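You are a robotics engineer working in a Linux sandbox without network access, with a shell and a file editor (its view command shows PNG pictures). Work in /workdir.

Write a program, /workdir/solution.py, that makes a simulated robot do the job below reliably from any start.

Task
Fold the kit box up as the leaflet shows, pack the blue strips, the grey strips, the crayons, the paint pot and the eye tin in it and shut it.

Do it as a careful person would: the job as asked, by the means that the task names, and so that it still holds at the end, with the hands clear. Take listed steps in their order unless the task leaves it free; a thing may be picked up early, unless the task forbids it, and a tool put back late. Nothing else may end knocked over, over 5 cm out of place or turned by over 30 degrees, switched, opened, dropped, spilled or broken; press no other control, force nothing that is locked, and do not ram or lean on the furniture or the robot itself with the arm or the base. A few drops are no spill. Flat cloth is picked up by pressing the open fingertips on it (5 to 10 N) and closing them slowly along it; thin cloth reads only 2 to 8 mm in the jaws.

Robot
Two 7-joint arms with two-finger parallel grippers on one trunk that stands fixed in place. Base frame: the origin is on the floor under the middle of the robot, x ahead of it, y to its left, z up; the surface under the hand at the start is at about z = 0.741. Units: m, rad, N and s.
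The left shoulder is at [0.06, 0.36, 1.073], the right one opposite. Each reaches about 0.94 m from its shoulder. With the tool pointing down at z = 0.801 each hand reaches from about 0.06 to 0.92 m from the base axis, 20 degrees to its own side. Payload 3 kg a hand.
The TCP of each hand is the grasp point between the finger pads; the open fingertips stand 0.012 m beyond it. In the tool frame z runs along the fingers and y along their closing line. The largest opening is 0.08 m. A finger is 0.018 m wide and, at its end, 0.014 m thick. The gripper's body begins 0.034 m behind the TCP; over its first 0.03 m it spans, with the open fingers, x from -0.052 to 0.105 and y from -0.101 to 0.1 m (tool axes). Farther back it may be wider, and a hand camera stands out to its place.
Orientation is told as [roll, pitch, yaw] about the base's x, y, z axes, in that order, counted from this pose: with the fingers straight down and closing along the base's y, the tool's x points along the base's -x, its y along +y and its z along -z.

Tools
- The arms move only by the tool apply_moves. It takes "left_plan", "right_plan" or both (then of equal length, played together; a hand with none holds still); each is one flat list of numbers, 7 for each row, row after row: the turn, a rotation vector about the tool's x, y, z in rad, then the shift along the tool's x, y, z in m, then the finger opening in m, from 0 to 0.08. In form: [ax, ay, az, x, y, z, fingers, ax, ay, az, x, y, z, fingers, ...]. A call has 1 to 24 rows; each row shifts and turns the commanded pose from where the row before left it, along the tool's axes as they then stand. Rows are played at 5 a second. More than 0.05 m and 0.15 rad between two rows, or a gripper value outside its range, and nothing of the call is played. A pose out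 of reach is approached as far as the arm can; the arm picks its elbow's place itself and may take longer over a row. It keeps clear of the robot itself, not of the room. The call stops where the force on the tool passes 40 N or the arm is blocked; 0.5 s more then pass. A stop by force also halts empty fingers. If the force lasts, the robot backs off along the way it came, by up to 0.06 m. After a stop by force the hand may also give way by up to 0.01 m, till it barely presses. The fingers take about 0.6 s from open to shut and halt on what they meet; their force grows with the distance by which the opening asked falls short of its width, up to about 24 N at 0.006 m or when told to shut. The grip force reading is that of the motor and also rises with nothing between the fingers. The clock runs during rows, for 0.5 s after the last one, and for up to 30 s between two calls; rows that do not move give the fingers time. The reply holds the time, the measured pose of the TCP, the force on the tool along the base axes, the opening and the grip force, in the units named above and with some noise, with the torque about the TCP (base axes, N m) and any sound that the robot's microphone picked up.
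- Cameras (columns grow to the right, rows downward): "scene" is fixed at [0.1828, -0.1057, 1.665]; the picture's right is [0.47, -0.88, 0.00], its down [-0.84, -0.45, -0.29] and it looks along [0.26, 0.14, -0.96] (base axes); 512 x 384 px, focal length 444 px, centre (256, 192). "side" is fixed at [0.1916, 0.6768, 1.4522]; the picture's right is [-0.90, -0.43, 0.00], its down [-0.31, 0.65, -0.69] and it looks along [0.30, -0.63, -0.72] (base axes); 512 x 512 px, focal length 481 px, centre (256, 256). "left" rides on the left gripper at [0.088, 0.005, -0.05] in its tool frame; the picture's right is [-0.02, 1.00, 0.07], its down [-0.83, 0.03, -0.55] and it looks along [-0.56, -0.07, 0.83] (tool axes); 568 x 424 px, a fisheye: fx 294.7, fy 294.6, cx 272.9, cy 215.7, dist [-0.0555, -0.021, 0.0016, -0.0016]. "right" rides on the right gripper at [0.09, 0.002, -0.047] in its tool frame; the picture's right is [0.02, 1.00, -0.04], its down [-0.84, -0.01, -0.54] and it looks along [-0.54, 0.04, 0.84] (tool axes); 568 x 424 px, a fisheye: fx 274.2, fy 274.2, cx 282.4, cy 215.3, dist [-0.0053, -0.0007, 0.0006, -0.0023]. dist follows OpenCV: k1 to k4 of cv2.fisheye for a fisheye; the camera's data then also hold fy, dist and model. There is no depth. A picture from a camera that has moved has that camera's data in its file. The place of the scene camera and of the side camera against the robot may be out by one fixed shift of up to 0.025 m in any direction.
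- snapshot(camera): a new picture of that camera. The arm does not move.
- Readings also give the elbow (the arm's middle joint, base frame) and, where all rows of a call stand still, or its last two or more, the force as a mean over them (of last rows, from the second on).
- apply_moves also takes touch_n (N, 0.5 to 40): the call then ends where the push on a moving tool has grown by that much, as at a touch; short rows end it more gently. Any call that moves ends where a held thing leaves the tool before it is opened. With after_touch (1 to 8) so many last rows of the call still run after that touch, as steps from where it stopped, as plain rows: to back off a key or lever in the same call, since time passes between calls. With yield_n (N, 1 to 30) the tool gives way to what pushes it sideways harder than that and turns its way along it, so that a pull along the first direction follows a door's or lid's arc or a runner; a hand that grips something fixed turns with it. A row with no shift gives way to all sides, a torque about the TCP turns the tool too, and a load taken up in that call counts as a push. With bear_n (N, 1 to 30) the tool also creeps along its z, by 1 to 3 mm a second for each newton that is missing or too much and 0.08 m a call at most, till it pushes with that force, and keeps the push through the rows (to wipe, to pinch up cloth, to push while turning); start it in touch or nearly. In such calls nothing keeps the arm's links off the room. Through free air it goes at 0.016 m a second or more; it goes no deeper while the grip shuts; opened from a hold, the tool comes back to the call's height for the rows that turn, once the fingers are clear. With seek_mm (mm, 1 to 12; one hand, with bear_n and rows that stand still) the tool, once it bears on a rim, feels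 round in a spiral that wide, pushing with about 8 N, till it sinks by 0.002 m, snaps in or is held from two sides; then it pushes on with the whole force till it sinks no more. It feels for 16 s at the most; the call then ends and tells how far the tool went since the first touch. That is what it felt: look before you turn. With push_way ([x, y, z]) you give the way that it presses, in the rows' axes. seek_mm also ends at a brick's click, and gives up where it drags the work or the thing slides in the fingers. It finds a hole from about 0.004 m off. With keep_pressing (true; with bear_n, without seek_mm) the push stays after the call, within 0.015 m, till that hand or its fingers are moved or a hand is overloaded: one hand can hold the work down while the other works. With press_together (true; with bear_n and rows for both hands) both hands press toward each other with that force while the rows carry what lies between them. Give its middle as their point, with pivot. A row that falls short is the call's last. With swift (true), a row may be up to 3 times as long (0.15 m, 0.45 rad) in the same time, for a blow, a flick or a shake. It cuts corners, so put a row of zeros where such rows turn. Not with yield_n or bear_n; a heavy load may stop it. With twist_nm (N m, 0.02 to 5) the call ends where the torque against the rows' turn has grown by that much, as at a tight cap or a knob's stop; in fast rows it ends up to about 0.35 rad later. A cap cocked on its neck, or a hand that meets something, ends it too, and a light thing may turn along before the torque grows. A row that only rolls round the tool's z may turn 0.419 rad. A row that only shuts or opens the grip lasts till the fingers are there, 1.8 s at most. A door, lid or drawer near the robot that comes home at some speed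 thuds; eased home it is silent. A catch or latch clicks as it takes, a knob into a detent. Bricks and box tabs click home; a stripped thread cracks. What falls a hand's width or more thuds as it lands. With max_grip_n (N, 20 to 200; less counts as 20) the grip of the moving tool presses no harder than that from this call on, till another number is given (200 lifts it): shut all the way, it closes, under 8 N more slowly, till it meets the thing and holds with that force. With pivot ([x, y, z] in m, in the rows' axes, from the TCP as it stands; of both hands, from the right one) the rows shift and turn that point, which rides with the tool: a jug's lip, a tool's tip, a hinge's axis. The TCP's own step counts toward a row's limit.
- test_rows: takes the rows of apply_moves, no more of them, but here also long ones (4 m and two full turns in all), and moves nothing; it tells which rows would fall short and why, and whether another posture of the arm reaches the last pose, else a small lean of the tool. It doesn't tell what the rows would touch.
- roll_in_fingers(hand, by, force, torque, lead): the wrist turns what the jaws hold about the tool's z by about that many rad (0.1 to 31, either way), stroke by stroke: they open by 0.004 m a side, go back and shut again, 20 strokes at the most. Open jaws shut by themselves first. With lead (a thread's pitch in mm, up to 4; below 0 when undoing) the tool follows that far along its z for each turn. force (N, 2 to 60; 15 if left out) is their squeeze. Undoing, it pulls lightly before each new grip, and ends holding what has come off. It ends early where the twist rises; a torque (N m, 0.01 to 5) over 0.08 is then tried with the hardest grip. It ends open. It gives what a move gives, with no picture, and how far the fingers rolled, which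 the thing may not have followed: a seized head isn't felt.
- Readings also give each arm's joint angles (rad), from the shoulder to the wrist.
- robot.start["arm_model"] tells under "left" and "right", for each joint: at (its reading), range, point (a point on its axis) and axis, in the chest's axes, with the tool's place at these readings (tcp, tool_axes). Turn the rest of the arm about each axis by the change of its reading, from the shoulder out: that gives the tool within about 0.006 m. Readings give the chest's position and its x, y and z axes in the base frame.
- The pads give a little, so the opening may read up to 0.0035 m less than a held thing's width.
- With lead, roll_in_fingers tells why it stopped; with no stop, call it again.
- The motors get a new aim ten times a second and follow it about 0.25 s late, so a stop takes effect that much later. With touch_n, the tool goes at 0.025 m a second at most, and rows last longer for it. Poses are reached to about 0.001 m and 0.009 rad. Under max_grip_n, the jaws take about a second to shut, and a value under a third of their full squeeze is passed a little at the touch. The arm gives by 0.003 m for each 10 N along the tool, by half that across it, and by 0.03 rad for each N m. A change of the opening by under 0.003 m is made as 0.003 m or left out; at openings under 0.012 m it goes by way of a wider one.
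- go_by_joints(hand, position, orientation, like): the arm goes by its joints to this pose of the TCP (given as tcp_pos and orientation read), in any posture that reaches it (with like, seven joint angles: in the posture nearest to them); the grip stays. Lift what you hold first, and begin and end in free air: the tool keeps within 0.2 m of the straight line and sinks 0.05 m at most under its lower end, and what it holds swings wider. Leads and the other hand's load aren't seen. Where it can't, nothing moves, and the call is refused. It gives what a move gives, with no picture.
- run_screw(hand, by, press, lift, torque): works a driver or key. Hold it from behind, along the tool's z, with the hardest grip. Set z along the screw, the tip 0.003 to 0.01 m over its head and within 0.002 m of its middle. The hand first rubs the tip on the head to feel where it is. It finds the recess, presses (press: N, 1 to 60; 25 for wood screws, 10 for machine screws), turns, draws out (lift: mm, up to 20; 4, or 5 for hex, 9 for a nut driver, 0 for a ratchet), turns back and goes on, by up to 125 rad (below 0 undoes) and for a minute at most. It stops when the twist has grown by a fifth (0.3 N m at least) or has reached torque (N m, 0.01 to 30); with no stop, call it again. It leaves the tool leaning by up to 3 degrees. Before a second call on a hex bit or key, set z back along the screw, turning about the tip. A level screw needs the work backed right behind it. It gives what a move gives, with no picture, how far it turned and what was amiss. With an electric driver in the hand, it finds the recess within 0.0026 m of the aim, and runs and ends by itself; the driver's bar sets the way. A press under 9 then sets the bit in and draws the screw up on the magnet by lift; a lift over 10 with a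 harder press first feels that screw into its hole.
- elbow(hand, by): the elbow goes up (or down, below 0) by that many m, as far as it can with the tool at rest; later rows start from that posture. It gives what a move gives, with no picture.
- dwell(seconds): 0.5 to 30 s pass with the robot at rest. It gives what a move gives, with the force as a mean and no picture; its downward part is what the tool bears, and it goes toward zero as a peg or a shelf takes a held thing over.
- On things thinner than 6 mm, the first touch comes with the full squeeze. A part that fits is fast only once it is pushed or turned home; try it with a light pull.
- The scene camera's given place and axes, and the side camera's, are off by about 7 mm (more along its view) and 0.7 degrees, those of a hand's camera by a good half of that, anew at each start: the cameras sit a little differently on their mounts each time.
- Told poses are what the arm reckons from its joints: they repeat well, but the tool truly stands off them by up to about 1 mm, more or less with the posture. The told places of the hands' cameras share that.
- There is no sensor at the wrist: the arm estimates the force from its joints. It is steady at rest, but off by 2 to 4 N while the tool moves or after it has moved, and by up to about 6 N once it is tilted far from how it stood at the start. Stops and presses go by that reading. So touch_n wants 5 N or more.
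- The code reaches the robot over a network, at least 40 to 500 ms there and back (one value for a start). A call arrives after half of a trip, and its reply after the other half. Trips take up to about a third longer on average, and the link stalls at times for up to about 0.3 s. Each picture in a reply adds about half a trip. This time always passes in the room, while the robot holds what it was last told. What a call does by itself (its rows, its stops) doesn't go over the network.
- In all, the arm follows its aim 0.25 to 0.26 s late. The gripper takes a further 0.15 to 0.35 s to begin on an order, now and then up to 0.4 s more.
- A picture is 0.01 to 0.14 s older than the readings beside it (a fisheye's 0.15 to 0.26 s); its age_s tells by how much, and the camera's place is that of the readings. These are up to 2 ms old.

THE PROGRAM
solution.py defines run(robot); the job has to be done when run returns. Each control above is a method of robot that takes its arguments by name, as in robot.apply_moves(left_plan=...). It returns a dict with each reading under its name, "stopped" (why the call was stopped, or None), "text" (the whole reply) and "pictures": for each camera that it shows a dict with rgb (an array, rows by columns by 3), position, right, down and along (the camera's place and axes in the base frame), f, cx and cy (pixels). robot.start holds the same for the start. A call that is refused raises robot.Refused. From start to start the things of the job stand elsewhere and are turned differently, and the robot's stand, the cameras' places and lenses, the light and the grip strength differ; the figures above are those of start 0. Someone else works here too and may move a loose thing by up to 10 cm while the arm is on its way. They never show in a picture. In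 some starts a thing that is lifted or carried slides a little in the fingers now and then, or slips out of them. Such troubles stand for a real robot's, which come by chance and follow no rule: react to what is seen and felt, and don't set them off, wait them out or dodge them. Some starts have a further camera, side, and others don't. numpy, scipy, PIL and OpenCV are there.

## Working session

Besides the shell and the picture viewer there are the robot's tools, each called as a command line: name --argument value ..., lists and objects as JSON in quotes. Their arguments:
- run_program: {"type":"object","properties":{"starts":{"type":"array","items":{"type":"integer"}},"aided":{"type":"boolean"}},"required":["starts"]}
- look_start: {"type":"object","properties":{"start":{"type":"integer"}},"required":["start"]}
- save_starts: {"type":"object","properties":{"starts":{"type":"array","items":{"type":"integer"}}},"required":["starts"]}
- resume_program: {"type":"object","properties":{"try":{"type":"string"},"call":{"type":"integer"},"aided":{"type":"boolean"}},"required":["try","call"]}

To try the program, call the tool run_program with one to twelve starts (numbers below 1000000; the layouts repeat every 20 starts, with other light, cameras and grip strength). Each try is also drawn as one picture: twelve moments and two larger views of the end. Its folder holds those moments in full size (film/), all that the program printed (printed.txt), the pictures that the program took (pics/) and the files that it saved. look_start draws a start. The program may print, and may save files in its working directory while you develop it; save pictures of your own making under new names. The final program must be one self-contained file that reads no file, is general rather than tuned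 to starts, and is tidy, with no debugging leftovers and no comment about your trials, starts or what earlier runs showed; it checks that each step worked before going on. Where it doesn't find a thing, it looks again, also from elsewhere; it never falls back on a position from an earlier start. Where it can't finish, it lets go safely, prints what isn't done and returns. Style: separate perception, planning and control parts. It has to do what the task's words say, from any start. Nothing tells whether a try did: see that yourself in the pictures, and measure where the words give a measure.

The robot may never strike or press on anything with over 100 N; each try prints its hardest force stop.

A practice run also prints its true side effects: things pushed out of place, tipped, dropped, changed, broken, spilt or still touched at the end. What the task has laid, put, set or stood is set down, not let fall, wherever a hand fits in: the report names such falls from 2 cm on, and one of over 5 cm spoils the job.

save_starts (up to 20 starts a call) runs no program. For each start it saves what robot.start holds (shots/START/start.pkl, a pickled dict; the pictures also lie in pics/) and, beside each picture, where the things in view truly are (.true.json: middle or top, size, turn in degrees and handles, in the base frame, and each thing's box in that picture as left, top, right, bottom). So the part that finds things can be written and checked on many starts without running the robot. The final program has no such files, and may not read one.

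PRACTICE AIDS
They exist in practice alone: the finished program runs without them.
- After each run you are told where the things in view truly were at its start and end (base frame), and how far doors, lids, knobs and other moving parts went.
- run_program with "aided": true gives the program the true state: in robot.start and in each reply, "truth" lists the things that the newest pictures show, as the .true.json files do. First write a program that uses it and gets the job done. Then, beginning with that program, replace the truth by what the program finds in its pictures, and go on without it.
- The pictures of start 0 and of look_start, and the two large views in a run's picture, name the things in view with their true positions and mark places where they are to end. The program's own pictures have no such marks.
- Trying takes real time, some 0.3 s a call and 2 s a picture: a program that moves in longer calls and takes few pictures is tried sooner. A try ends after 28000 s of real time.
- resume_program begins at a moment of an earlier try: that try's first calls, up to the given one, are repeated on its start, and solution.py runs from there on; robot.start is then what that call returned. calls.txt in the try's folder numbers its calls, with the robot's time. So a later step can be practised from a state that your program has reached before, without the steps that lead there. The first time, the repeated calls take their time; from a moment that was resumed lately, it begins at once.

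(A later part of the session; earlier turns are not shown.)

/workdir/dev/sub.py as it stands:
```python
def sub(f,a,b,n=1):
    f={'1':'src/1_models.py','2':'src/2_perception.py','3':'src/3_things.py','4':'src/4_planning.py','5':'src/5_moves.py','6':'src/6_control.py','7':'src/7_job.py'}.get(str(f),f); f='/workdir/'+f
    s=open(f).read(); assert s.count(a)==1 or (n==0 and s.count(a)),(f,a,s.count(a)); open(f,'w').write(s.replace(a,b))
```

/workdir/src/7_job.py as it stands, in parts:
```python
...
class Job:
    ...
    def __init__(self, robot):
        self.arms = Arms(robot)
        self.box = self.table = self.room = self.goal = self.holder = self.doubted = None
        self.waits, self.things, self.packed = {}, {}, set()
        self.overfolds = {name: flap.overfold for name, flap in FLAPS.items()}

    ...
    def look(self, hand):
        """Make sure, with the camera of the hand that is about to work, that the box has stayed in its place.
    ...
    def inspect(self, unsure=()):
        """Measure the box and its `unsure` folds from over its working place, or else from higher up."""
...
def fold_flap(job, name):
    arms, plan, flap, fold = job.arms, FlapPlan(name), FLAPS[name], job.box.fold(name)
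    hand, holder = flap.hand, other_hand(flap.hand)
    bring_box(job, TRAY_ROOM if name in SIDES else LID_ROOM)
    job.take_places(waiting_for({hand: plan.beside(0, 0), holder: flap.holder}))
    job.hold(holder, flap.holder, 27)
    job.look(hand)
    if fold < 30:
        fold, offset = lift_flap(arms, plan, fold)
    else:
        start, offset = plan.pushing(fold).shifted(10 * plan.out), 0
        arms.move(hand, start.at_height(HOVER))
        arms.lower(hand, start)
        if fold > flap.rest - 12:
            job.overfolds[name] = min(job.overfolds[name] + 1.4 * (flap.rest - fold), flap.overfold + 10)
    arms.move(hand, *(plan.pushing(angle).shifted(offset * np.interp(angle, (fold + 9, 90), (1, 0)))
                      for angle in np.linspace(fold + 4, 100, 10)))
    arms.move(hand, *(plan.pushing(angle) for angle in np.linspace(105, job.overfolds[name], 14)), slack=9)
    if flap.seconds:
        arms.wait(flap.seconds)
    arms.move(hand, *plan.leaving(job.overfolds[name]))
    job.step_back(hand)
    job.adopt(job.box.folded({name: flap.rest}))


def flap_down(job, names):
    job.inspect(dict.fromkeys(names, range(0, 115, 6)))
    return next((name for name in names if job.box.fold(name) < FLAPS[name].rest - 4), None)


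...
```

run_program --starts '[213,214,215,207,100]' --aided true

```text
start 213: the program ran to its end; ended at 309 s after 123 calls; force stops 0; side effects: none; picture: runs/084_start213/film.png
truly, at the start (base frame, m): kit box middle [0.513, 0.2, 0.746], turned 25.0 degrees; blue strips middle [0.601, -0.058, 0.763], turned 82.0 degrees; kit box inside top [0.512, 0.202, 0.748], turned 25.0 degrees; grey strips middle [0.552, -0.088, 0.763], turned 80.0 degrees; crayons middle [0.415, -0.123, 0.762], turned 84.0 degrees; paint pot middle [0.489, -0.033, 0.769], turned 51.0 degrees; eye tin middle [0.495, -0.118, 0.763], turned 66.0 degrees; packing board middle [0.513, -0.099, 0.749], turned -85.0 degrees; kit box left side middle [0.418, 0.156, 0.746], turned to 0.0 degrees (shut 90.0, open 0.0); kit box back wall middle [0.47, 0.291, 0.746], turned to -0.0 degrees (shut 90.0, open 0.0); kit box front wall middle [0.555, 0.109, 0.746], turned to -0.0 degrees (shut 90.0, open 0.0); kit box left back ear middle [0.376, 0.246, 0.746], turned to 0.0 degrees (shut 90.0, open 0.0); kit box left front ear middle [0.461, 0.063, 0.746], turned to -0.0 degrees (shut 90.0, open 0.0); kit box wall top middle [0.567, 0.085, 0.746], turned to -0.0 degrees (shut 90.0, open 0.0); kit box right side middle [0.608, 0.245, 0.746], turned to 0.0 degrees (shut 90.0, open 0.0); kit box inner wall middle [0.578, 0.061, 0.746], turned to 0.0 degrees (shut 90.0, open 0.0)
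truly, at the end (base frame, m): kit box middle [0.434, 0.205, 0.746], turned -1.0 degrees; blue strips middle [0.601, -0.058, 0.763], turned 82.0 degrees; kit box inside top [0.434, 0.207, 0.748], turned -1.0 degrees; grey strips middle [0.552, -0.088, 0.763], turned 80.0 degrees; crayons middle [0.415, -0.123, 0.762], turned 84.0 degrees; paint pot middle [0.489, -0.033, 0.769], turned 51.0 degrees; eye tin middle [0.495, -0.118, 0.763], turned 66.0 degrees; kit box lid flap middle [0.441, 0.49, 0.747], turned to 0.0 degrees (shut 90.0, open 0.0); kit box lid middle [0.439, 0.4, 0.747], turned to -0.0 degrees (shut 90.0, open 0.0); kit box left side middle [0.351, 0.207, 0.77], turned to 86.1 degrees (shut 90.0, open 0.0); kit box front wall middle [0.431, 0.105, 0.747], turned to 0.0 degrees (shut 90.0, open 0.0); kit box left front ear middle [0.343, 0.105, 0.77], turned to -10.6 degrees (shut 90.0, open 0.0); kit box right side middle [0.517, 0.203, 0.77], turned to 87.2 degrees (shut 90.0, open 0.0); kit box right lid wing middle [0.534, 0.401, 0.747], turned to 0.0 degrees (shut 90.0, open 0.0); kit box right front ear middle [0.521, 0.101, 0.77], turned to -13.1 degrees (shut 90.0, open 0.0); kit box wall top middle [0.431, 0.078, 0.747], turned to 0.0 degrees (shut 90.0, open 0.0)
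truly, parts that move: kit box left side turns from 90 (shut) to 0 (open) degrees: 0 at the start, 0 to 144.5 on the way, 86.1 at the end; kit box back wall turns from 90 (shut) to 0 (open) degrees: -0 at the start, -0 to -0 on the way, 0 at the end; kit box front wall turns from 90 (shut) to 0 (open) degrees: -0 at the start, -0 to -0 on the way, 0 at the end; kit box left back ear turns from 90 (shut) to 0 (open) degrees: 0 at the start, -10.6 to 0 on the way, -10.6 at the end; kit box left front ear turns from 90 (shut) to 0 (open) degrees: -0 at the start, -23.6 to -0 on the way, -10.6 at the end; kit box wall top turns from 90 (shut) to 0 (open) degrees: -0 at the start, -0 to -0 on the way, 0 at the end; kit box right side turns from 90 (shut) to 0 (open) degrees: 0 at the start, 0 to 146 on the way, 87.2 at the end; kit box inner wall turns from 90 (shut) to 0 (open) degrees: 0 at the start, 0 to 0 on the way, -0 at the end

start 214: the program ran to its end; ended at 258 s after 113 calls; force stops 0; side effects: none; picture: runs/084_start214/film.png
truly, at the start (base frame, m): kit box middle [0.513, 0.161, 0.747], turned -6.0 degrees; blue strips middle [0.559, -0.136, 0.763], turned 94.0 degrees; kit box inside top [0.513, 0.162, 0.748], turned -6.0 degrees; grey strips middle [0.502, -0.151, 0.763], turned 97.0 degrees; crayons middle [0.37, -0.206, 0.762], turned -72.0 degrees; paint pot middle [0.413, -0.164, 0.772], turned -22.0 degrees; eye tin middle [0.454, -0.202, 0.765], turned -120.0 degrees; box leaflet middle [0.808, 0.135, 0.878], turned -83.0 degrees; kit box right side middle [0.618, 0.15, 0.747], turned to 0.0 degrees (shut 90.0, open 0.0); kit box right back ear middle [0.628, 0.249, 0.747], turned to 0.0 degrees (shut 90.0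, open 0.0); packing board middle [0.466, -0.18, 0.75], turned -75.0 degrees; kit box back wall middle [0.524, 0.26, 0.747], turned to -0.0 degrees (shut 90.0, open 0.0); kit box right front ear middle [0.607, 0.048, 0.747], turned to -0.0 degrees (shut 90.0, open 0.0); kit box right lid wing middle [0.628, 0.348, 0.747], turned to 0.0 degrees (shut 90.0, open 0.0); kit box front wall middle [0.503, 0.061, 0.747], turned to -0.0 degrees (shut 90.0, open 0.0); kit box lid middle [0.534, 0.355, 0.747], turned to 0.0 degrees (shut 90.0, open 0.0)
truly, at the end (base frame, m): kit box middle [0.465, 0.156, 0.747], turned 0.0 degrees; blue strips middle [0.559, -0.136, 0.763], turned 94.0 degrees; kit box inside top [0.465, 0.158, 0.749], turned 0.0 degrees; grey strips middle [0.502, -0.151, 0.763], turned 97.0 degrees; crayons middle [0.37, -0.206, 0.762], turned -72.0 degrees; paint pot middle [0.413, -0.164, 0.772], turned -22.0 degrees; eye tin middle [0.454, -0.202, 0.765], turned -120.0 degrees; kit box lid flap middle [0.463, 0.442, 0.747], turned to 0.0 degrees (shut 90.0, open 0.0); kit box lid middle [0.464, 0.352, 0.747], turned to -0.0 degrees (shut 90.0, open 0.0); kit box left side middle [0.382, 0.156, 0.771], turned to 86.3 degrees (shut 90.0, open 0.0); kit box front wall middle [0.466, 0.056, 0.747], turned to 0.0 degrees (shut 90.0, open 0.0); kit box left front ear middle [0.377, 0.054, 0.77], turned to -10.9 degrees (shut 90.0, open 0.0); kit box right side middle [0.548, 0.157, 0.771], turned to 86.6 degrees (shut 90.0, open 0.0); kit box right front ear middle [0.554, 0.055, 0.77], turned to -11.7 degrees (shut 90.0, open 0.0); kit box left lid wing middle [0.369, 0.354, 0.747], turned to 0.0 degrees (shut 90.0, open 0.0); kit box wall top middle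 [0.466, 0.029, 0.747], turned to 0.0 degrees (shut 90.0, open 0.0)
truly, parts that move: kit box right side turns from 90 (shut) to 0 (open) degrees: 0 at the start, 0 to 145.1 on the way, 86.6 at the end; kit box right back ear turns from 90 (shut) to 0 (open) degrees: 0 at the start, -25.3 to 0 on the way, -11.7 at the end; kit box back wall turns from 90 (shut) to 0 (open) degrees: -0 at the start, -0 to -0 on the way, 0 at the end; kit box right front ear turns from 90 (shut) to 0 (open) degrees: -0 at the start, -11.7 to -0 on the way, -11.7 at the end; kit box right lid wing turns from 90 (shut) to 0 (open) degrees: 0 at the start, 0 to 0 on the way, 0 at the end; kit box front wall turns from 90 (shut) to 0 (open) degrees: -0 at the start, -0 to -0 on the way, 0 at the end; kit box lid turns from 90 (shut) to 0 (open) degrees: 0 at the start, 0 to 0 on the way, -0 at the end; kit box left back ear turns from 90 (shut) to 0 (open) degrees: 0 at the start, -10.9 to 0 on the way, -10.9 at the end

start 215: the program ran to its end; ended at 315 s after 125 calls; force stops 0; side effects: none; picture: runs/084_start215/film.png
truly, at the start (base frame, m): kit box middle [0.577, 0.155, 0.738], turned 14.0 degrees; blue strips middle [0.602, -0.141, 0.754], turned -99.0 degrees; kit box inside top [0.576, 0.157, 0.74], turned 14.0 degrees; grey strips middle [0.666, -0.134, 0.754], turned -80.0 degrees; crayons middle [0.482, -0.14, 0.753], turned 93.0 degrees; paint pot middle [0.54, -0.11, 0.761], turned 63.0 degrees; eye tin middle [0.545, -0.176, 0.755], turned 141.0 degrees; kit box back wall middle [0.553, 0.253, 0.738], turned to -0.0 degrees (shut 90.0, open 0.0); kit box right back ear middle [0.655, 0.277, 0.738], turned to 0.0 degrees (shut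 90.0, open 0.0); kit box lid middle [0.53, 0.345, 0.738], turned to 0.0 degrees (shut 90.0, open 0.0); kit box right lid wing middle [0.621, 0.371, 0.738], turned to 0.0 degrees (shut 90.0, open 0.0); kit box left back ear middle [0.451, 0.227, 0.738], turned to 0.0 degrees (shut 90.0, open 0.0); kit box right side middle [0.679, 0.181, 0.738], turned to 0.0 degrees (shut 90.0, open 0.0); kit box left lid wing middle [0.437, 0.325, 0.738], turned to 0.0 degrees (shut 90.0, open 0.0); kit box lid flap middle [0.508, 0.433, 0.738], turned to 0.0 degrees (shut 90.0, open 0.0); kit box left side middle [0.475, 0.13, 0.738], turned to 0.0 degrees (shut 90.0, open 0.0)
truly, at the end (base frame, m): kit box middle [0.519, 0.176, 0.738], turned 0.0 degrees; blue strips middle [0.602, -0.141, 0.754], turned -99.0 degrees; kit box inside top [0.519, 0.178, 0.74], turned 0.0 degrees; grey strips middle [0.666, -0.134, 0.754], turned -80.0 degrees; crayons middle [0.482, -0.14, 0.753], turned 93.0 degrees; paint pot middle [0.54, -0.11, 0.761], turned 63.0 degrees; eye tin middle [0.545, -0.176, 0.755], turned 141.0 degrees; kit box lid flap middle [0.517, 0.462, 0.738], turned to 0.0 degrees (shut 90.0, open 0.0); kit box lid middle [0.518, 0.372, 0.738], turned to -0.0 degrees (shut 90.0, open 0.0); kit box left side middle [0.436, 0.176, 0.762], turned to 86.5 degrees (shut 90.0, open 0.0); kit box front wall middle [0.52, 0.076, 0.738], turned to 0.0 degrees (shut 90.0, open 0.0); kit box left front ear middle [0.431, 0.074, 0.761], turned to -11.5 degrees (shut 90.0, open 0.0); kit box right side middle [0.602, 0.177, 0.762], turned to 86.7 degrees (shut 90.0, open 0.0); kit box right front ear middle [0.609, 0.075, 0.761], turned to -12.0 degrees (shut 90.0, open 0.0); kit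 box left lid wing middle [0.423, 0.374, 0.738], turned to 0.0 degrees (shut 90.0, open 0.0); kit box wall top middle [0.52, 0.049, 0.738], turned to 0.0 degrees (shut 90.0, open 0.0)
truly, parts that move: kit box back wall turns from 90 (shut) to 0 (open) degrees: -0 at the start, -0 to -0 on the way, -0 at the end; kit box right back ear turns from 90 (shut) to 0 (open) degrees: 0 at the start, -25.7 to 0 on the way, -12 at the end; kit box lid turns from 90 (shut) to 0 (open) degrees: 0 at the start, 0 to 0 on the way, -0 at the end; kit box right lid wing turns from 90 (shut) to 0 (open) degrees: 0 at the start, 0 to 0 on the way, 0 at the end; kit box left back ear turns from 90 (shut) to 0 (open) degrees: 0 at the start, -11.5 to 0 on the way, -11.4 at the end; kit box right side turns from 90 (shut) to 0 (open) degrees: 0 at the start, 0 to 145.3 on the way, 86.7 at the end; kit box left lid wing turns from 90 (shut) to 0 (open) degrees: 0 at the start, 0 to 0 on the way, 0 at the end; kit box lid flap turns from 90 (shut) to 0 (open) degrees: 0 at the start, 0 to 0 on the way, 0 at the end

start 207: the program ran to its end; ended at 269 s after 116 calls; force stops 0; side effects: none; picture: runs/084_start207/film.png
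truly, at the start (base frame, m): kit box middle [0.462, 0.212, 0.747], turned -4.0 degrees; blue strips middle [0.59, -0.084, 0.763], turned -85.0 degrees; kit box inside top [0.462, 0.214, 0.749], turned -4.0 degrees; grey strips middle [0.533, -0.088, 0.763], turned 85.0 degrees; crayons middle [0.408, -0.098, 0.763], turned 88.0 degrees; paint pot middle [0.462, -0.067, 0.771], turned 87.0 degrees; eye tin middle [0.47, -0.125, 0.765], turned 0.0 degrees; kit box right side middle [0.567, 0.204, 0.747], turned to 0.0 degrees (shut 90.0, open 0.0); kit box front wall middle [0.455, 0.112, 0.747], turned to -0.0 degrees (shut 90.0, open 0.0); packing board middle [0.508, -0.097, 0.75], turned -89.0 degrees; kit box wall top middle [0.453, 0.085, 0.747], turned to -0.0 degrees (shut 90.0, open 0.0); kit box back wall middle [0.469, 0.312, 0.747], turned to -0.0 degrees (shut 90.0, open 0.0); kit box right front ear middle [0.559, 0.102, 0.747], turned to -0.0 degrees (shut 90.0, open 0.0); kit box left side middle [0.357, 0.22, 0.747], turned to 0.0 degrees (shut 90.0, open 0.0); kit box right back ear middle [0.574, 0.304, 0.747], turned to 0.0 degrees (shut 90.0, open 0.0); kit box inner wall middle [0.451, 0.059, 0.747], turned to 0.0 degrees (shut 90.0, open 0.0)
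truly, at the end (base frame, m): kit box middle [0.451, 0.207, 0.748], turned 1.0 degrees; blue strips middle [0.59, -0.084, 0.763], turned -85.0 degrees; kit box inside top [0.451, 0.209, 0.749], turned 1.0 degrees; grey strips middle [0.533, -0.088, 0.763], turned 85.0 degrees; crayons middle [0.408, -0.098, 0.763], turned 88.0 degrees; paint pot middle [0.462, -0.067, 0.771], turned 87.0 degrees; eye tin middle [0.47, -0.125, 0.765], turned 0.0 degrees; kit box lid flap middle [0.448, 0.493, 0.748], turned to 0.0 degrees (shut 90.0, open 0.0); kit box lid middle [0.449, 0.402, 0.748], turned to -0.0 degrees (shut 90.0, open 0.0); kit box front wall middle [0.452, 0.107, 0.748], turned to 0.0 degrees (shut 90.0, open 0.0); kit box left side middle [0.368, 0.206, 0.771], turned to 86.6 degrees (shut 90.0, open 0.0); kit box right side middle [0.534, 0.208, 0.771], turned to 87.0 degrees (shut 90.0, open 0.0); kit box left front ear middle [0.363, 0.104, 0.771], turned to -11.7 degrees (shut 90.0, open 0.0); kit box right front ear middle [0.541, 0.106, 0.771], turned to -13.0 degrees (shut 90.0, open 0.0); kit box right lid wing middle [0.544, 0.406, 0.748], turned to 0.0 degrees (shut 90.0, open 0.0); kit box wall top middle [0.452, 0.08, 0.748], turned to 0.0 degrees (shut 90.0, open 0.0)
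truly, parts that move: kit box right side turns from 90 (shut) to 0 (open) degrees: 0 at the start, 0 to 145.9 on the way, 87 at the end; kit box front wall turns from 90 (shut) to 0 (open) degrees: -0 at the start, -0 to -0 on the way, 0 at the end; kit box wall top turns from 90 (shut) to 0 (open) degrees: -0 at the start, -0 to -0 on the way, 0 at the end; kit box back wall turns from 90 (shut) to 0 (open) degrees: -0 at the start, -0 to -0 on the way, -0 at the end; kit box right front ear turns from 90 (shut) to 0 (open) degrees: -0 at the start, -13 to -0 on the way, -13 at the end; kit box left side turns from 90 (shut) to 0 (open) degrees: 0 at the start, 0 to 145.1 on the way, 86.6 at the end; kit box right back ear turns from 90 (shut) to 0 (open) degrees: 0 at the start, -27.4 to 0 on the way, -13 at the end; kit box inner wall turns from 90 (shut) to 0 (open) degrees: 0 at the start, 0 to 0 on the way, -0 at the end

start 100: the program ran to its end; ended at 266 s after 115 calls; force stops 0; side effects: none; picture: runs/084_start100/film.png
truly, at the start (base frame, m): kit box middle [0.48, 0.16, 0.742], turned 0.0 degrees; blue strips middle [0.534, -0.163, 0.757], turned 83.0 degrees; kit box inside top [0.48, 0.162, 0.744], turned 0.0 degrees; grey strips middle [0.601, -0.14, 0.757], turned 68.0 degrees; crayons middle [0.418, -0.084, 0.757], turned 76.0 degrees; paint pot middle [0.501, -0.069, 0.766], turned 143.0 degrees; eye tin middle [0.451, -0.168, 0.759], turned 137.0 degrees; box leaflet middle [0.786, 0.21, 0.873], turned -90.0 degrees; kit box right back ear middle [0.586, 0.26, 0.742], turned to 0.0 degrees (shut 90.0, open 0.0); kit box right side middle [0.585, 0.16, 0.742], turned to 0.0 degrees (shut 90.0, open 0.0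); kit box right lid wing middle [0.576, 0.358, 0.742], turned to 0.0 degrees (shut 90.0, open 0.0); kit box back wall middle [0.481, 0.261, 0.742], turned to -0.0 degrees (shut 90.0, open 0.0); packing board middle [0.502, -0.128, 0.745], turned -106.0 degrees; kit box lid middle [0.481, 0.356, 0.742], turned to 0.0 degrees (shut 90.0, open 0.0); kit box right front ear middle [0.585, 0.058, 0.742], turned to -0.0 degrees (shut 90.0, open 0.0); kit box front wall middle [0.48, 0.06, 0.742], turned to -0.0 degrees (shut 90.0, open 0.0)
truly, at the end (base frame, m): kit box middle [0.457, 0.197, 0.742], turned 1.0 degrees; blue strips middle [0.534, -0.163, 0.757], turned 83.0 degrees; kit box inside top [0.457, 0.199, 0.744], turned 1.0 degrees; grey strips middle [0.601, -0.14, 0.757], turned 68.0 degrees; crayons middle [0.418, -0.084, 0.757], turned 76.0 degrees; paint pot middle [0.501, -0.069, 0.766], turned 143.0 degrees; eye tin middle [0.451, -0.168, 0.759], turned 137.0 degrees; kit box lid flap middle [0.454, 0.483, 0.742], turned to 0.0 degrees (shut 90.0, open 0.0); kit box lid middle [0.455, 0.393, 0.742], turned to 0.0 degrees (shut 90.0, open 0.0); kit box left side middle [0.374, 0.197, 0.766], turned to 86.5 degrees (shut 90.0, open 0.0); kit box front wall middle [0.458, 0.097, 0.742], turned to 0.0 degrees (shut 90.0, open 0.0); kit box right side middle [0.54, 0.198, 0.766], turned to 86.6 degrees (shut 90.0, open 0.0); kit box left front ear middle [0.369, 0.095, 0.765], turned to -11.5 degrees (shut 90.0, open 0.0); kit box right front ear middle [0.547, 0.096, 0.765], turned to -11.8 degrees (shut 90.0, open 0.0); kit box right lid wing middle [0.55, 0.397, 0.742], turned to 0.0 degrees (shut 90.0, open 0.0); kit box wall top middle [0.458, 0.07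, 0.742], turned to 0.0 degrees (shut 90.0, open 0.0)
truly, parts that move: kit box right back ear turns from 90 (shut) to 0 (open) degrees: 0 at the start, -25.6 to 0 on the way, -11.8 at the end; kit box right side turns from 90 (shut) to 0 (open) degrees: 0 at the start, 0 to 145.2 on the way, 86.6 at the end; kit box right lid wing turns from 90 (shut) to 0 (open) degrees: 0 at the start, 0 to 0 on the way, 0 at the end; kit box back wall turns from 90 (shut) to 0 (open) degrees: -0 at the start, -0 to -0 on the way, -0 at the end; kit box lid turns from 90 (shut) to 0 (open) degrees: 0 at the start, 0 to 0 on the way, 0 at the end; kit box right front ear turns from 90 (shut) to 0 (open) degrees: -0 at the start, -11.8 to -0 on the way, -11.8 at the end; kit box front wall turns from 90 (shut) to 0 (open) degrees: -0 at the start, -0 to -0 on the way, 0 at the end; kit box left back ear turns from 90 (shut) to 0 (open) degrees: 0 at the start, -11.5 to 0 on the way, -11.5 at the end
```

```bash
cd /workdir; for r in runs/084_start*; do echo "== $r"; grep -h -B1 "press<lift_flap\|SAY" $r/log.txt | cut -c1-140 | grep -v '^--' | head -12; done
```

```text
== runs/084_start100
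#64 lift_flap<fold_flap | r[-139.9,-61.8,0.0] F[-4,-1,0] g0.0 | H[-2,2,26]
#65 press<lift_flap | r[-130.4,-62.6,24.3] F[-9,-5,-2] g0.0 | H[4,4,27] | ns=31 | box[4, 0, -1] y0
#69 touch<lift_flap | r[-136.9,-62.2,1.3] F[-2,3,0] g0.0 | H[3,3,27] | touch
#70 press<lift_flap | r[-127.6,-62.6,19.9] F[-9,-2,-1] g0.0 | H[5,3,26] | ns=35
#98 lift_flap<fold_flap | l[142.7,62.2,0.5] F[5,-2,2] g0.0 | H[-5,-6,26]
#99 press<lift_flap | l[134.2,63.7,26.2] F[6,2,0] g0.0 | H[-5,-6,27] | fs=33
#102 touch<lift_flap | l[141.1,62.5,1.5] F[2,-1,2] g0.0 | H[-5,-5,26] | touch
#103 press<lift_flap | l[130.9,63.0,21.2] F[7,0,0] g0.0 | H[-5,-4,26] | fs=38 | box[0, 3, -1] y1
== runs/084_start207
#65 lift_flap<fold_flap | r[-141.0,-61.9,-0.2] F[-3,0,0] g0.0 | H[-4,3,26]
#66 press<lift_flap | r[-131.4,-62.6,24.3] F[-8,-4,1] g0.0 | H[2,2,27] | ns=31 | box[3, -1, -1] y0
#70 touch<lift_flap | r[-137.8,-60.9,1.1] F[-1,2,0] g0.0 | H[1,1,28] | touch
#71 press<lift_flap | r[-128.6,-61.7,19.8] F[-8,0,0] g0.0 | H[3,1,27] | ns=35
#99 lift_flap<fold_flap | l[141.0,62.2,0.7] F[5,-1,0] g0.0 | H[-4,-6,27]
#100 press<lift_flap | l[132.5,63.6,26.2] F[7,0,-4] g0.0 | H[-5,-5,26] | fs=33
#103 touch<lift_flap | l[139.5,62.3,2.0] F[3,-1,-2] g0.0 | H[-4,-4,26] | touch
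#104 press<lift_flap | l[129.2,63.0,21.5] F[8,0,-2] g0.0 | H[-5,-4,26] | fs=38
== runs/084_start213
#72 lift_flap<fold_flap | r[-140.6,-61.9,0.5] F[-3,1,0] g0.0 | H[-3,2,28]
#73 press<lift_flap | r[-130.7,-62.9,25.4] F[-8,-3,2] g0.0 | H[2,2,27] | ns=32 | box[3, -1, -1] y0
#77 touch<lift_flap | r[-137.6,-62.1,2.0] F[-1,2,1] g0.0 | H[2,2,27] | touch
#78 press<lift_flap | r[-127.8,-62.3,20.6] F[-9,-2,0] g0.0 | H[3,2,26] | ns=36
#106 lift_flap<fold_flap | l[141.1,61.9,0.7] F[4,1,1] g0.0 | H[-3,-6,26]
#107 press<lift_flap | l[131.5,63.6,25.8] F[5,3,-1] g0.0 | H[-3,-5,26] | fs=35
#110 touch<lift_flap | l[139.8,62.1,2.1] F[1,1,1] g0.0 | H[-1,-3,27] | touch
#111 press<lift_flap | l[128.5,63.1,21.7] F[5,0,0] g0.0 | H[-2,-3,27] | fs=41
== runs/084_start214
#63 lift_flap<fold_flap | r[-140.2,-61.9,0.3] F[-2,-1,0] g0.0 | H[-2,3,27]
#64 press<lift_flap | r[-130.1,-62.7,25.0] F[-7,-2,0] g0.0 | H[1,3,25] | ns=32 | box[5, -1, 0] y1
#67 touch<lift_flap | r[-136.9,-61.6,1.8] F[1,1,0] g0.0 | H[1,3,26] | touch
#68 press<lift_flap | r[-126.7,-61.7,20.6] F[-7,-1,0] g0.0 | H[1,3,27] | ns=36
#96 lift_flap<fold_flap | l[142.4,61.4,0.7] F[3,0,-1] g0.0 | H[-3,-6,26]
#97 press<lift_flap | l[132.2,63.7,26.0] F[7,2,-4] g0.0 | H[-4,-5,26] | fs=34 | box[0, 1, 0] y1
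#100 touch<lift_flap | l[139.9,60.5,2.6] F[3,-1,-1] g0.0 | H[-4,-4,26] | touch
#101 press<lift_flap | l[130.0,61.1,21.8] F[5,-1,-3] g0.0 | H[-4,-4,26] | fs=40
== runs/084_start215
#75 lift_flap<fold_flap | r[-140.9,-62.0,0.3] F[-5,-2,2] g0.0 | H[-3,2,26]
#76 press<lift_flap | r[-132.7,-62.7,24.5] F[-8,-5,-2] g0.0 | H[1,2,26] | ns=30 | box[2, 0, 0] y-0
#79 touch<lift_flap | r[-138.8,-61.1,1.4] F[-3,-1,1] g0.0 | H[1,2,26] | touch
#80 press<lift_flap | r[-129.3,-61.9,20.3] F[-10,-4,0] g0.0 | H[2,2,26] | ns=35
#108 lift_flap<fold_flap | l[141.2,62.8,0.6] F[8,0,1] g0.0 | H[-3,-5,26] | box[0, 3, 0] y-0
#109 press<lift_flap | l[132.6,64.1,25.5] F[8,3,-2] g0.0 | H[-4,-5,26] | fs=34
#112 touch<lift_flap | l[139.9,62.1,2.3] F[4,-1,-1] g0.0 | H[-4,-5,26] | touch
#113 press<lift_flap | l[130.0,63.0,21.6] F[8,1,-1] g0.0 | H[-4,-5,26] | fs=39
```

```bash
cd /workdir/dev; python3 - <<'E'
exec(open('sub.py').read())
sub(7,'''        self.waits, self.things, self.packed = {}, {}, set()
''','''        self.waits, self.things, self.handled, self.packed = {}, {}, set(), set()
''')
sub(7,'''    job.look(hand)
    if fold < 30:
''','''    job.look(hand)
    job.handled.add(name)
    if fold < 30:
''')
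sub(7,'''    job.inspect(dict.fromkeys(names, range(0, 115, 6)))
''','''    job.inspect({name: range(0, 115, 6) for name in names if name in job.handled})
''')
E
cd /workdir; ./mk final; cp -r src src_085
```

```text
unused set() [] long []
```

run_program --starts '[216,220,221,222,223,224,225,226,227,228,229]'

```text
start 216: the program ran to its end; ended at 1652 s after 712 calls; force stops 0; side effects: none; picture: runs/085_start216/film.png
truly, at the start (base frame, m): kit box middle [0.501, 0.221, 0.736], turned 27.0 degrees; blue strips middle [0.534, -0.116, 0.751], turned 106.0 degrees; kit box inside top [0.5, 0.222, 0.738], turned 27.0 degrees; grey strips middle [0.484, -0.13, 0.751], turned -84.0 degrees; crayons middle [0.355, -0.136, 0.752], turned 90.0 degrees; paint pot middle [0.418, -0.068, 0.759], turned 173.0 degrees; eye tin middle [0.412, -0.158, 0.752], turned -180.0 degrees; box leaflet middle [0.778, 0.164, 0.867], turned -91.0 degrees; kit box right front ear middle [0.64, 0.176, 0.736], turned to -0.0 degrees (shut 90.0, open 0.0); kit box wall top middle [0.558, 0.107, 0.736], turned to -0.0 degrees (shut 90.0, open 0.0); kit box front wall middle [0.546, 0.131, 0.736], turned to -0.0 degrees (shut 90.0, open 0.0); kit box inner wall middle [0.569, 0.083, 0.736], turned to 0.0 degrees (shut 90.0, open 0.0); kit box right side middle [0.595, 0.268, 0.736], turned to 0.0 degrees (shut 90.0, open 0.0); packing board middle [0.446, -0.131, 0.738], turned -87.0 degrees; kit box left front ear middle [0.453, 0.082, 0.736], turned to -0.0 degrees (shut 90.0, open 0.0); kit box right back ear middle [0.55, 0.357, 0.736], turned to 0.0 degrees (shut 90.0, open 0.0)
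truly, at the end (base frame, m): kit box middle [0.454, 0.192, 0.736], turned 0.0 degrees; blue strips middle [0.404, 0.195, 0.746], turned 90.0 degrees; kit box inside top [0.454, 0.194, 0.738], turned 0.0 degrees; grey strips middle [0.459, 0.195, 0.746], turned -91.0 degrees; crayons middle [0.43, 0.173, 0.764], turned -180.0 degrees; paint pot middle [0.5, 0.212, 0.754], turned -117.0 degrees; eye tin middle [0.431, 0.222, 0.765], turned 160.0 degrees; kit box wall top middle [0.453, 0.119, 0.783], turned to 87.1 degrees (shut 90.0, open 0.0); kit box front wall middle [0.453, 0.115, 0.76], turned to 89.4 degrees (shut 90.0, open 0.0); kit box lid flap middle [0.453, 0.127, 0.766], turned to 87.5 degrees (shut 90.0, open 0.0); kit box inner wall middle [0.453, 0.122, 0.76], turned to 92.0 degrees (shut 90.0, open 0.0); kit box back wall middle [0.454, 0.27, 0.76], turned to 87.2 degrees (shut 90.0, open 0.0); kit box right front ear middle [0.506, 0.118, 0.76], turned to 89.6 degrees (shut 90.0, open 0.0); kit box left front ear middle [0.401, 0.119, 0.76], turned to 89.6 degrees (shut 90.0, open 0.0); kit box left back ear middle [0.399, 0.266, 0.76], turned to 89.4 degrees (shut 90.0, open 0.0); kit box right back ear middle [0.51, 0.265, 0.76], turned to 89.4 degrees (shut 90.0, open 0.0)
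truly, parts that move: kit box right front ear turns from 90 (shut) to 0 (open) degrees: -0 at the start, -11.8 to 162 on the way, 89.6 at the end; kit box wall top turns from 90 (shut) to 0 (open) degrees: -0 at the start, -0.1 to 90 on the way, 87.1 at the end; kit box front wall turns from 90 (shut) to 0 (open) degrees: -0 at the start, -0 to 90.6 on the way, 89.4 at the end; kit box inner wall turns from 90 (shut) to 0 (open) degrees: 0 at the start, 0 to 125 on the way, 92 at the end; kit box right side turns from 90 (shut) to 0 (open) degrees: 0 at the start, 0 to 145.2 on the way, 89.2 at the end; kit box left front ear turns from 90 (shut) to 0 (open) degrees: -0 at the start, -40.3 to 162.8 on the way, 89.6 at the end; kit box right back ear turns from 90 (shut) to 0 (open) degrees: 0 at the start, -25.4 to 162 on the way, 89.4 at the end; kit box back wall turns from 90 (shut) to 0 (open) degrees: -0 at the start, -1.1 to 90.6 on the way, 87.2 at the end
fold the ears in: the box has moved
fold the ears in: the box has moved
pack the eye tin: it has moved
The box is folded, packed and shut.

start 220: the program ran to its end; ended at 1479 s after 629 calls; force stops 0; side effects: none; picture: runs/085_start220/film.png
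truly, at the start (base frame, m): kit box middle [0.48, 0.16, 0.742], turned 0.0 degrees; blue strips middle [0.534, -0.163, 0.757], turned 83.0 degrees; kit box inside top [0.48, 0.162, 0.744], turned 0.0 degrees; grey strips middle [0.601, -0.14, 0.757], turned 68.0 degrees; crayons middle [0.418, -0.084, 0.757], turned 76.0 degrees; paint pot middle [0.501, -0.069, 0.766], turned 143.0 degrees; eye tin middle [0.451, -0.168, 0.759], turned 137.0 degrees; kit box right side middle [0.585, 0.16, 0.742], turned to 0.0 degrees (shut 90.0, open 0.0); kit box right back ear middle [0.586, 0.259, 0.742], turned to 0.0 degrees (shut 90.0, open 0.0); box leaflet middle [0.786, 0.21, 0.873], turned -90.0 degrees; kit box back wall middle [0.481, 0.261, 0.742], turned to -0.0 degrees (shut 90.0, open 0.0); kit box right front ear middle [0.585, 0.057, 0.742], turned to -0.0 degrees (shut 90.0, open 0.0); kit box front wall middle [0.48, 0.06, 0.742], turned to -0.0 degrees (shut 90.0, open 0.0); kit box right lid wing middle [0.576, 0.358, 0.742], turned to 0.0 degrees (shut 90.0, open 0.0); kit box wall top middle [0.479, 0.033, 0.742], turned to -0.0 degrees (shut 90.0, open 0.0); kit box lid middle [0.481, 0.356, 0.742], turned to 0.0 degrees (shut 90.0, open 0.0)
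truly, at the end (base frame, m): kit box middle [0.453, 0.207, 0.742], turned 0.0 degrees; blue strips middle [0.401, 0.209, 0.753], turned 90.0 degrees; kit box inside top [0.453, 0.208, 0.744], turned 0.0 degrees; grey strips middle [0.453, 0.208, 0.753], turned 90.0 degrees; crayons middle [0.425, 0.185, 0.77], turned -180.0 degrees; paint pot middle [0.498, 0.226, 0.762], turned -147.0 degrees; eye tin middle [0.427, 0.238, 0.772], turned 117.0 degrees; kit box wall top middle [0.453, 0.133, 0.789], turned to 90.0 degrees (shut 90.0, open 0.0); kit box front wall middle [0.453, 0.13, 0.766], turned to 89.4 degrees (shut 90.0, open 0.0); kit box lid flap middle [0.453, 0.142, 0.773], turned to 87.8 degrees (shut 90.0, open 0.0); kit box inner wall middle [0.453, 0.137, 0.766], turned to 89.1 degrees (shut 90.0, open 0.0); kit box back wall middle [0.453, 0.284, 0.766], turned to 87.2 degrees (shut 90.0, open 0.0); kit box right front ear middle [0.505, 0.133, 0.766], turned to 89.6 degrees (shut 90.0, open 0.0); kit box left front ear middle [0.4, 0.134, 0.766], turned to 89.6 degrees (shut 90.0, open 0.0); kit box right back ear middle [0.509, 0.28, 0.766], turned to 89.4 degrees (shut 90.0, open 0.0); kit box left back ear middle [0.398, 0.28, 0.766], turned to 89.4 degrees (shut 90.0, open 0.0)
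truly, parts that move: kit box right side turns from 90 (shut) to 0 (open) degrees: 0 at the start, 0 to 145.7 on the way, 89.3 at the end; kit box right back ear turns from 90 (shut) to 0 (open) degrees: 0 at the start, -26.8 to 163 on the way, 89.4 at the end; kit box back wall turns from 90 (shut) to 0 (open) degrees: -0 at the start, -0.8 to 90.6 on the way, 87.2 at the end; kit box right front ear turns from 90 (shut) to 0 (open) degrees: -0 at the start, -12.8 to 162.7 on the way, 89.6 at the end; kit box front wall turns from 90 (shut) to 0 (open) degrees: -0 at the start, -0 to 90.6 on the way, 89.4 at the end; kit box right lid wing turns from 90 (shut) to 0 (open) degrees: 0 at the start, 0 to 161.4 on the way, 92.8 at the end; kit box wall top turns from 90 (shut) to 0 (open) degrees: -0 at the start, -0 to 97.7 on the way, 90 at the end; kit box lid turns from 90 (shut) to 0 (open) degrees: 0 at the start, -0.5 to 91.5 on the way, 91.5 at the end
The box is folded, packed and shut.

start 221: the program ran to its end; ended at 1504 s after 661 calls; force stops 0; side effects: none; picture: runs/085_start221/film.png
truly, at the start (base frame, m): kit box middle [0.488, 0.204, 0.744], turned 28.0 degrees; blue strips middle [0.619, -0.088, 0.76], turned 101.0 degrees; kit box inside top [0.487, 0.205, 0.745], turned 28.0 degrees; grey strips middle [0.532, -0.077, 0.76], turned -82.0 degrees; crayons middle [0.417, -0.106, 0.759], turned 118.0 degrees; paint pot middle [0.477, -0.077, 0.766], turned 59.0 degrees; eye tin middle [0.485, -0.158, 0.761], turned -66.0 degrees; kit box back wall middle [0.44, 0.292, 0.744], turned to -0.0 degrees (shut 90.0, open 0.0); kit box right side middle [0.58, 0.253, 0.744], turned to 0.0 degrees (shut 90.0, open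 0.0); kit box left side middle [0.395, 0.154, 0.744], turned to 0.0 degrees (shut 90.0, open 0.0); kit box front wall middle [0.535, 0.115, 0.744], turned to -0.0 degrees (shut 90.0, open 0.0); kit box right back ear middle [0.533, 0.341, 0.744], turned to 0.0 degrees (shut 90.0, open 0.0); kit box left back ear middle [0.348, 0.242, 0.744], turned to 0.0 degrees (shut 90.0, open 0.0); kit box wall top middle [0.548, 0.092, 0.744], turned to -0.0 degrees (shut 90.0, open 0.0); kit box right front ear middle [0.628, 0.163, 0.744], turned to -0.0 degrees (shut 90.0, open 0.0); kit box left front ear middle [0.443, 0.064, 0.744], turned to -0.0 degrees (shut 90.0, open 0.0)
truly, at the end (base frame, m): kit box middle [0.453, 0.216, 0.744], turned 6.0 degrees; blue strips middle [0.404, 0.211, 0.755], turned 96.0 degrees; kit box inside top [0.453, 0.218, 0.745], turned 6.0 degrees; grey strips middle [0.461, 0.221, 0.755], turned -83.0 degrees; crayons middle [0.434, 0.194, 0.774], turned -173.0 degrees; paint pot middle [0.498, 0.241, 0.761], turned 136.0 degrees; eye tin middle [0.429, 0.243, 0.776], turned -80.0 degrees; kit box wall top middle [0.461, 0.143, 0.791], turned to 87.2 degrees (shut 90.0, open 0.0); kit box front wall middle [0.461, 0.14, 0.767], turned to 89.4 degrees (shut 90.0, open 0.0); kit box lid flap middle [0.46, 0.151, 0.774], turned to 87.7 degrees (shut 90.0, open 0.0); kit box inner wall middle [0.46, 0.147, 0.768], turned to 91.9 degrees (shut 90.0, open 0.0); kit box back wall middle [0.444, 0.293, 0.767], turned to 87.2 degrees (shut 90.0, open 0.0); kit box right front ear middle [0.513, 0.149, 0.768], turned to 89.6 degrees (shut 90.0, open 0.0); kit box left front ear middle [0.409, 0.137, 0.768], turned to 89.6 degrees (shut 90.0,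 open 0.0); kit box right back ear middle [0.5, 0.295, 0.767], turned to 89.4 degrees (shut 90.0, open 0.0); kit box left back ear middle [0.39, 0.283, 0.767], turned to 89.4 degrees (shut 90.0, open 0.0)
truly, parts that move: kit box back wall turns from 90 (shut) to 0 (open) degrees: -0 at the start, -1.6 to 90.6 on the way, 87.2 at the end; kit box right side turns from 90 (shut) to 0 (open) degrees: 0 at the start, 0 to 145.5 on the way, 89.2 at the end; kit box left side turns from 90 (shut) to 0 (open) degrees: 0 at the start, 0 to 144.6 on the way, 89.2 at the end; kit box front wall turns from 90 (shut) to 0 (open) degrees: -0 at the start, -0 to 90.6 on the way, 89.4 at the end; kit box right back ear turns from 90 (shut) to 0 (open) degrees: 0 at the start, -26.4 to 162.4 on the way, 89.4 at the end; kit box left back ear turns from 90 (shut) to 0 (open) degrees: 0 at the start, -10.8 to 163.2 on the way, 89.4 at the end; kit box wall top turns from 90 (shut) to 0 (open) degrees: -0 at the start, -0 to 88.9 on the way, 87.2 at the end; kit box right front ear turns from 90 (shut) to 0 (open) degrees: -0 at the start, -12.2 to 162.6 on the way, 89.6 at the end
pack the blue strips: it has moved
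The box is folded, packed and shut.

start 222: the program ran to its end; ended at 1406 s after 656 calls; force stops 0; side effects: none; picture: runs/085_start222/film.png
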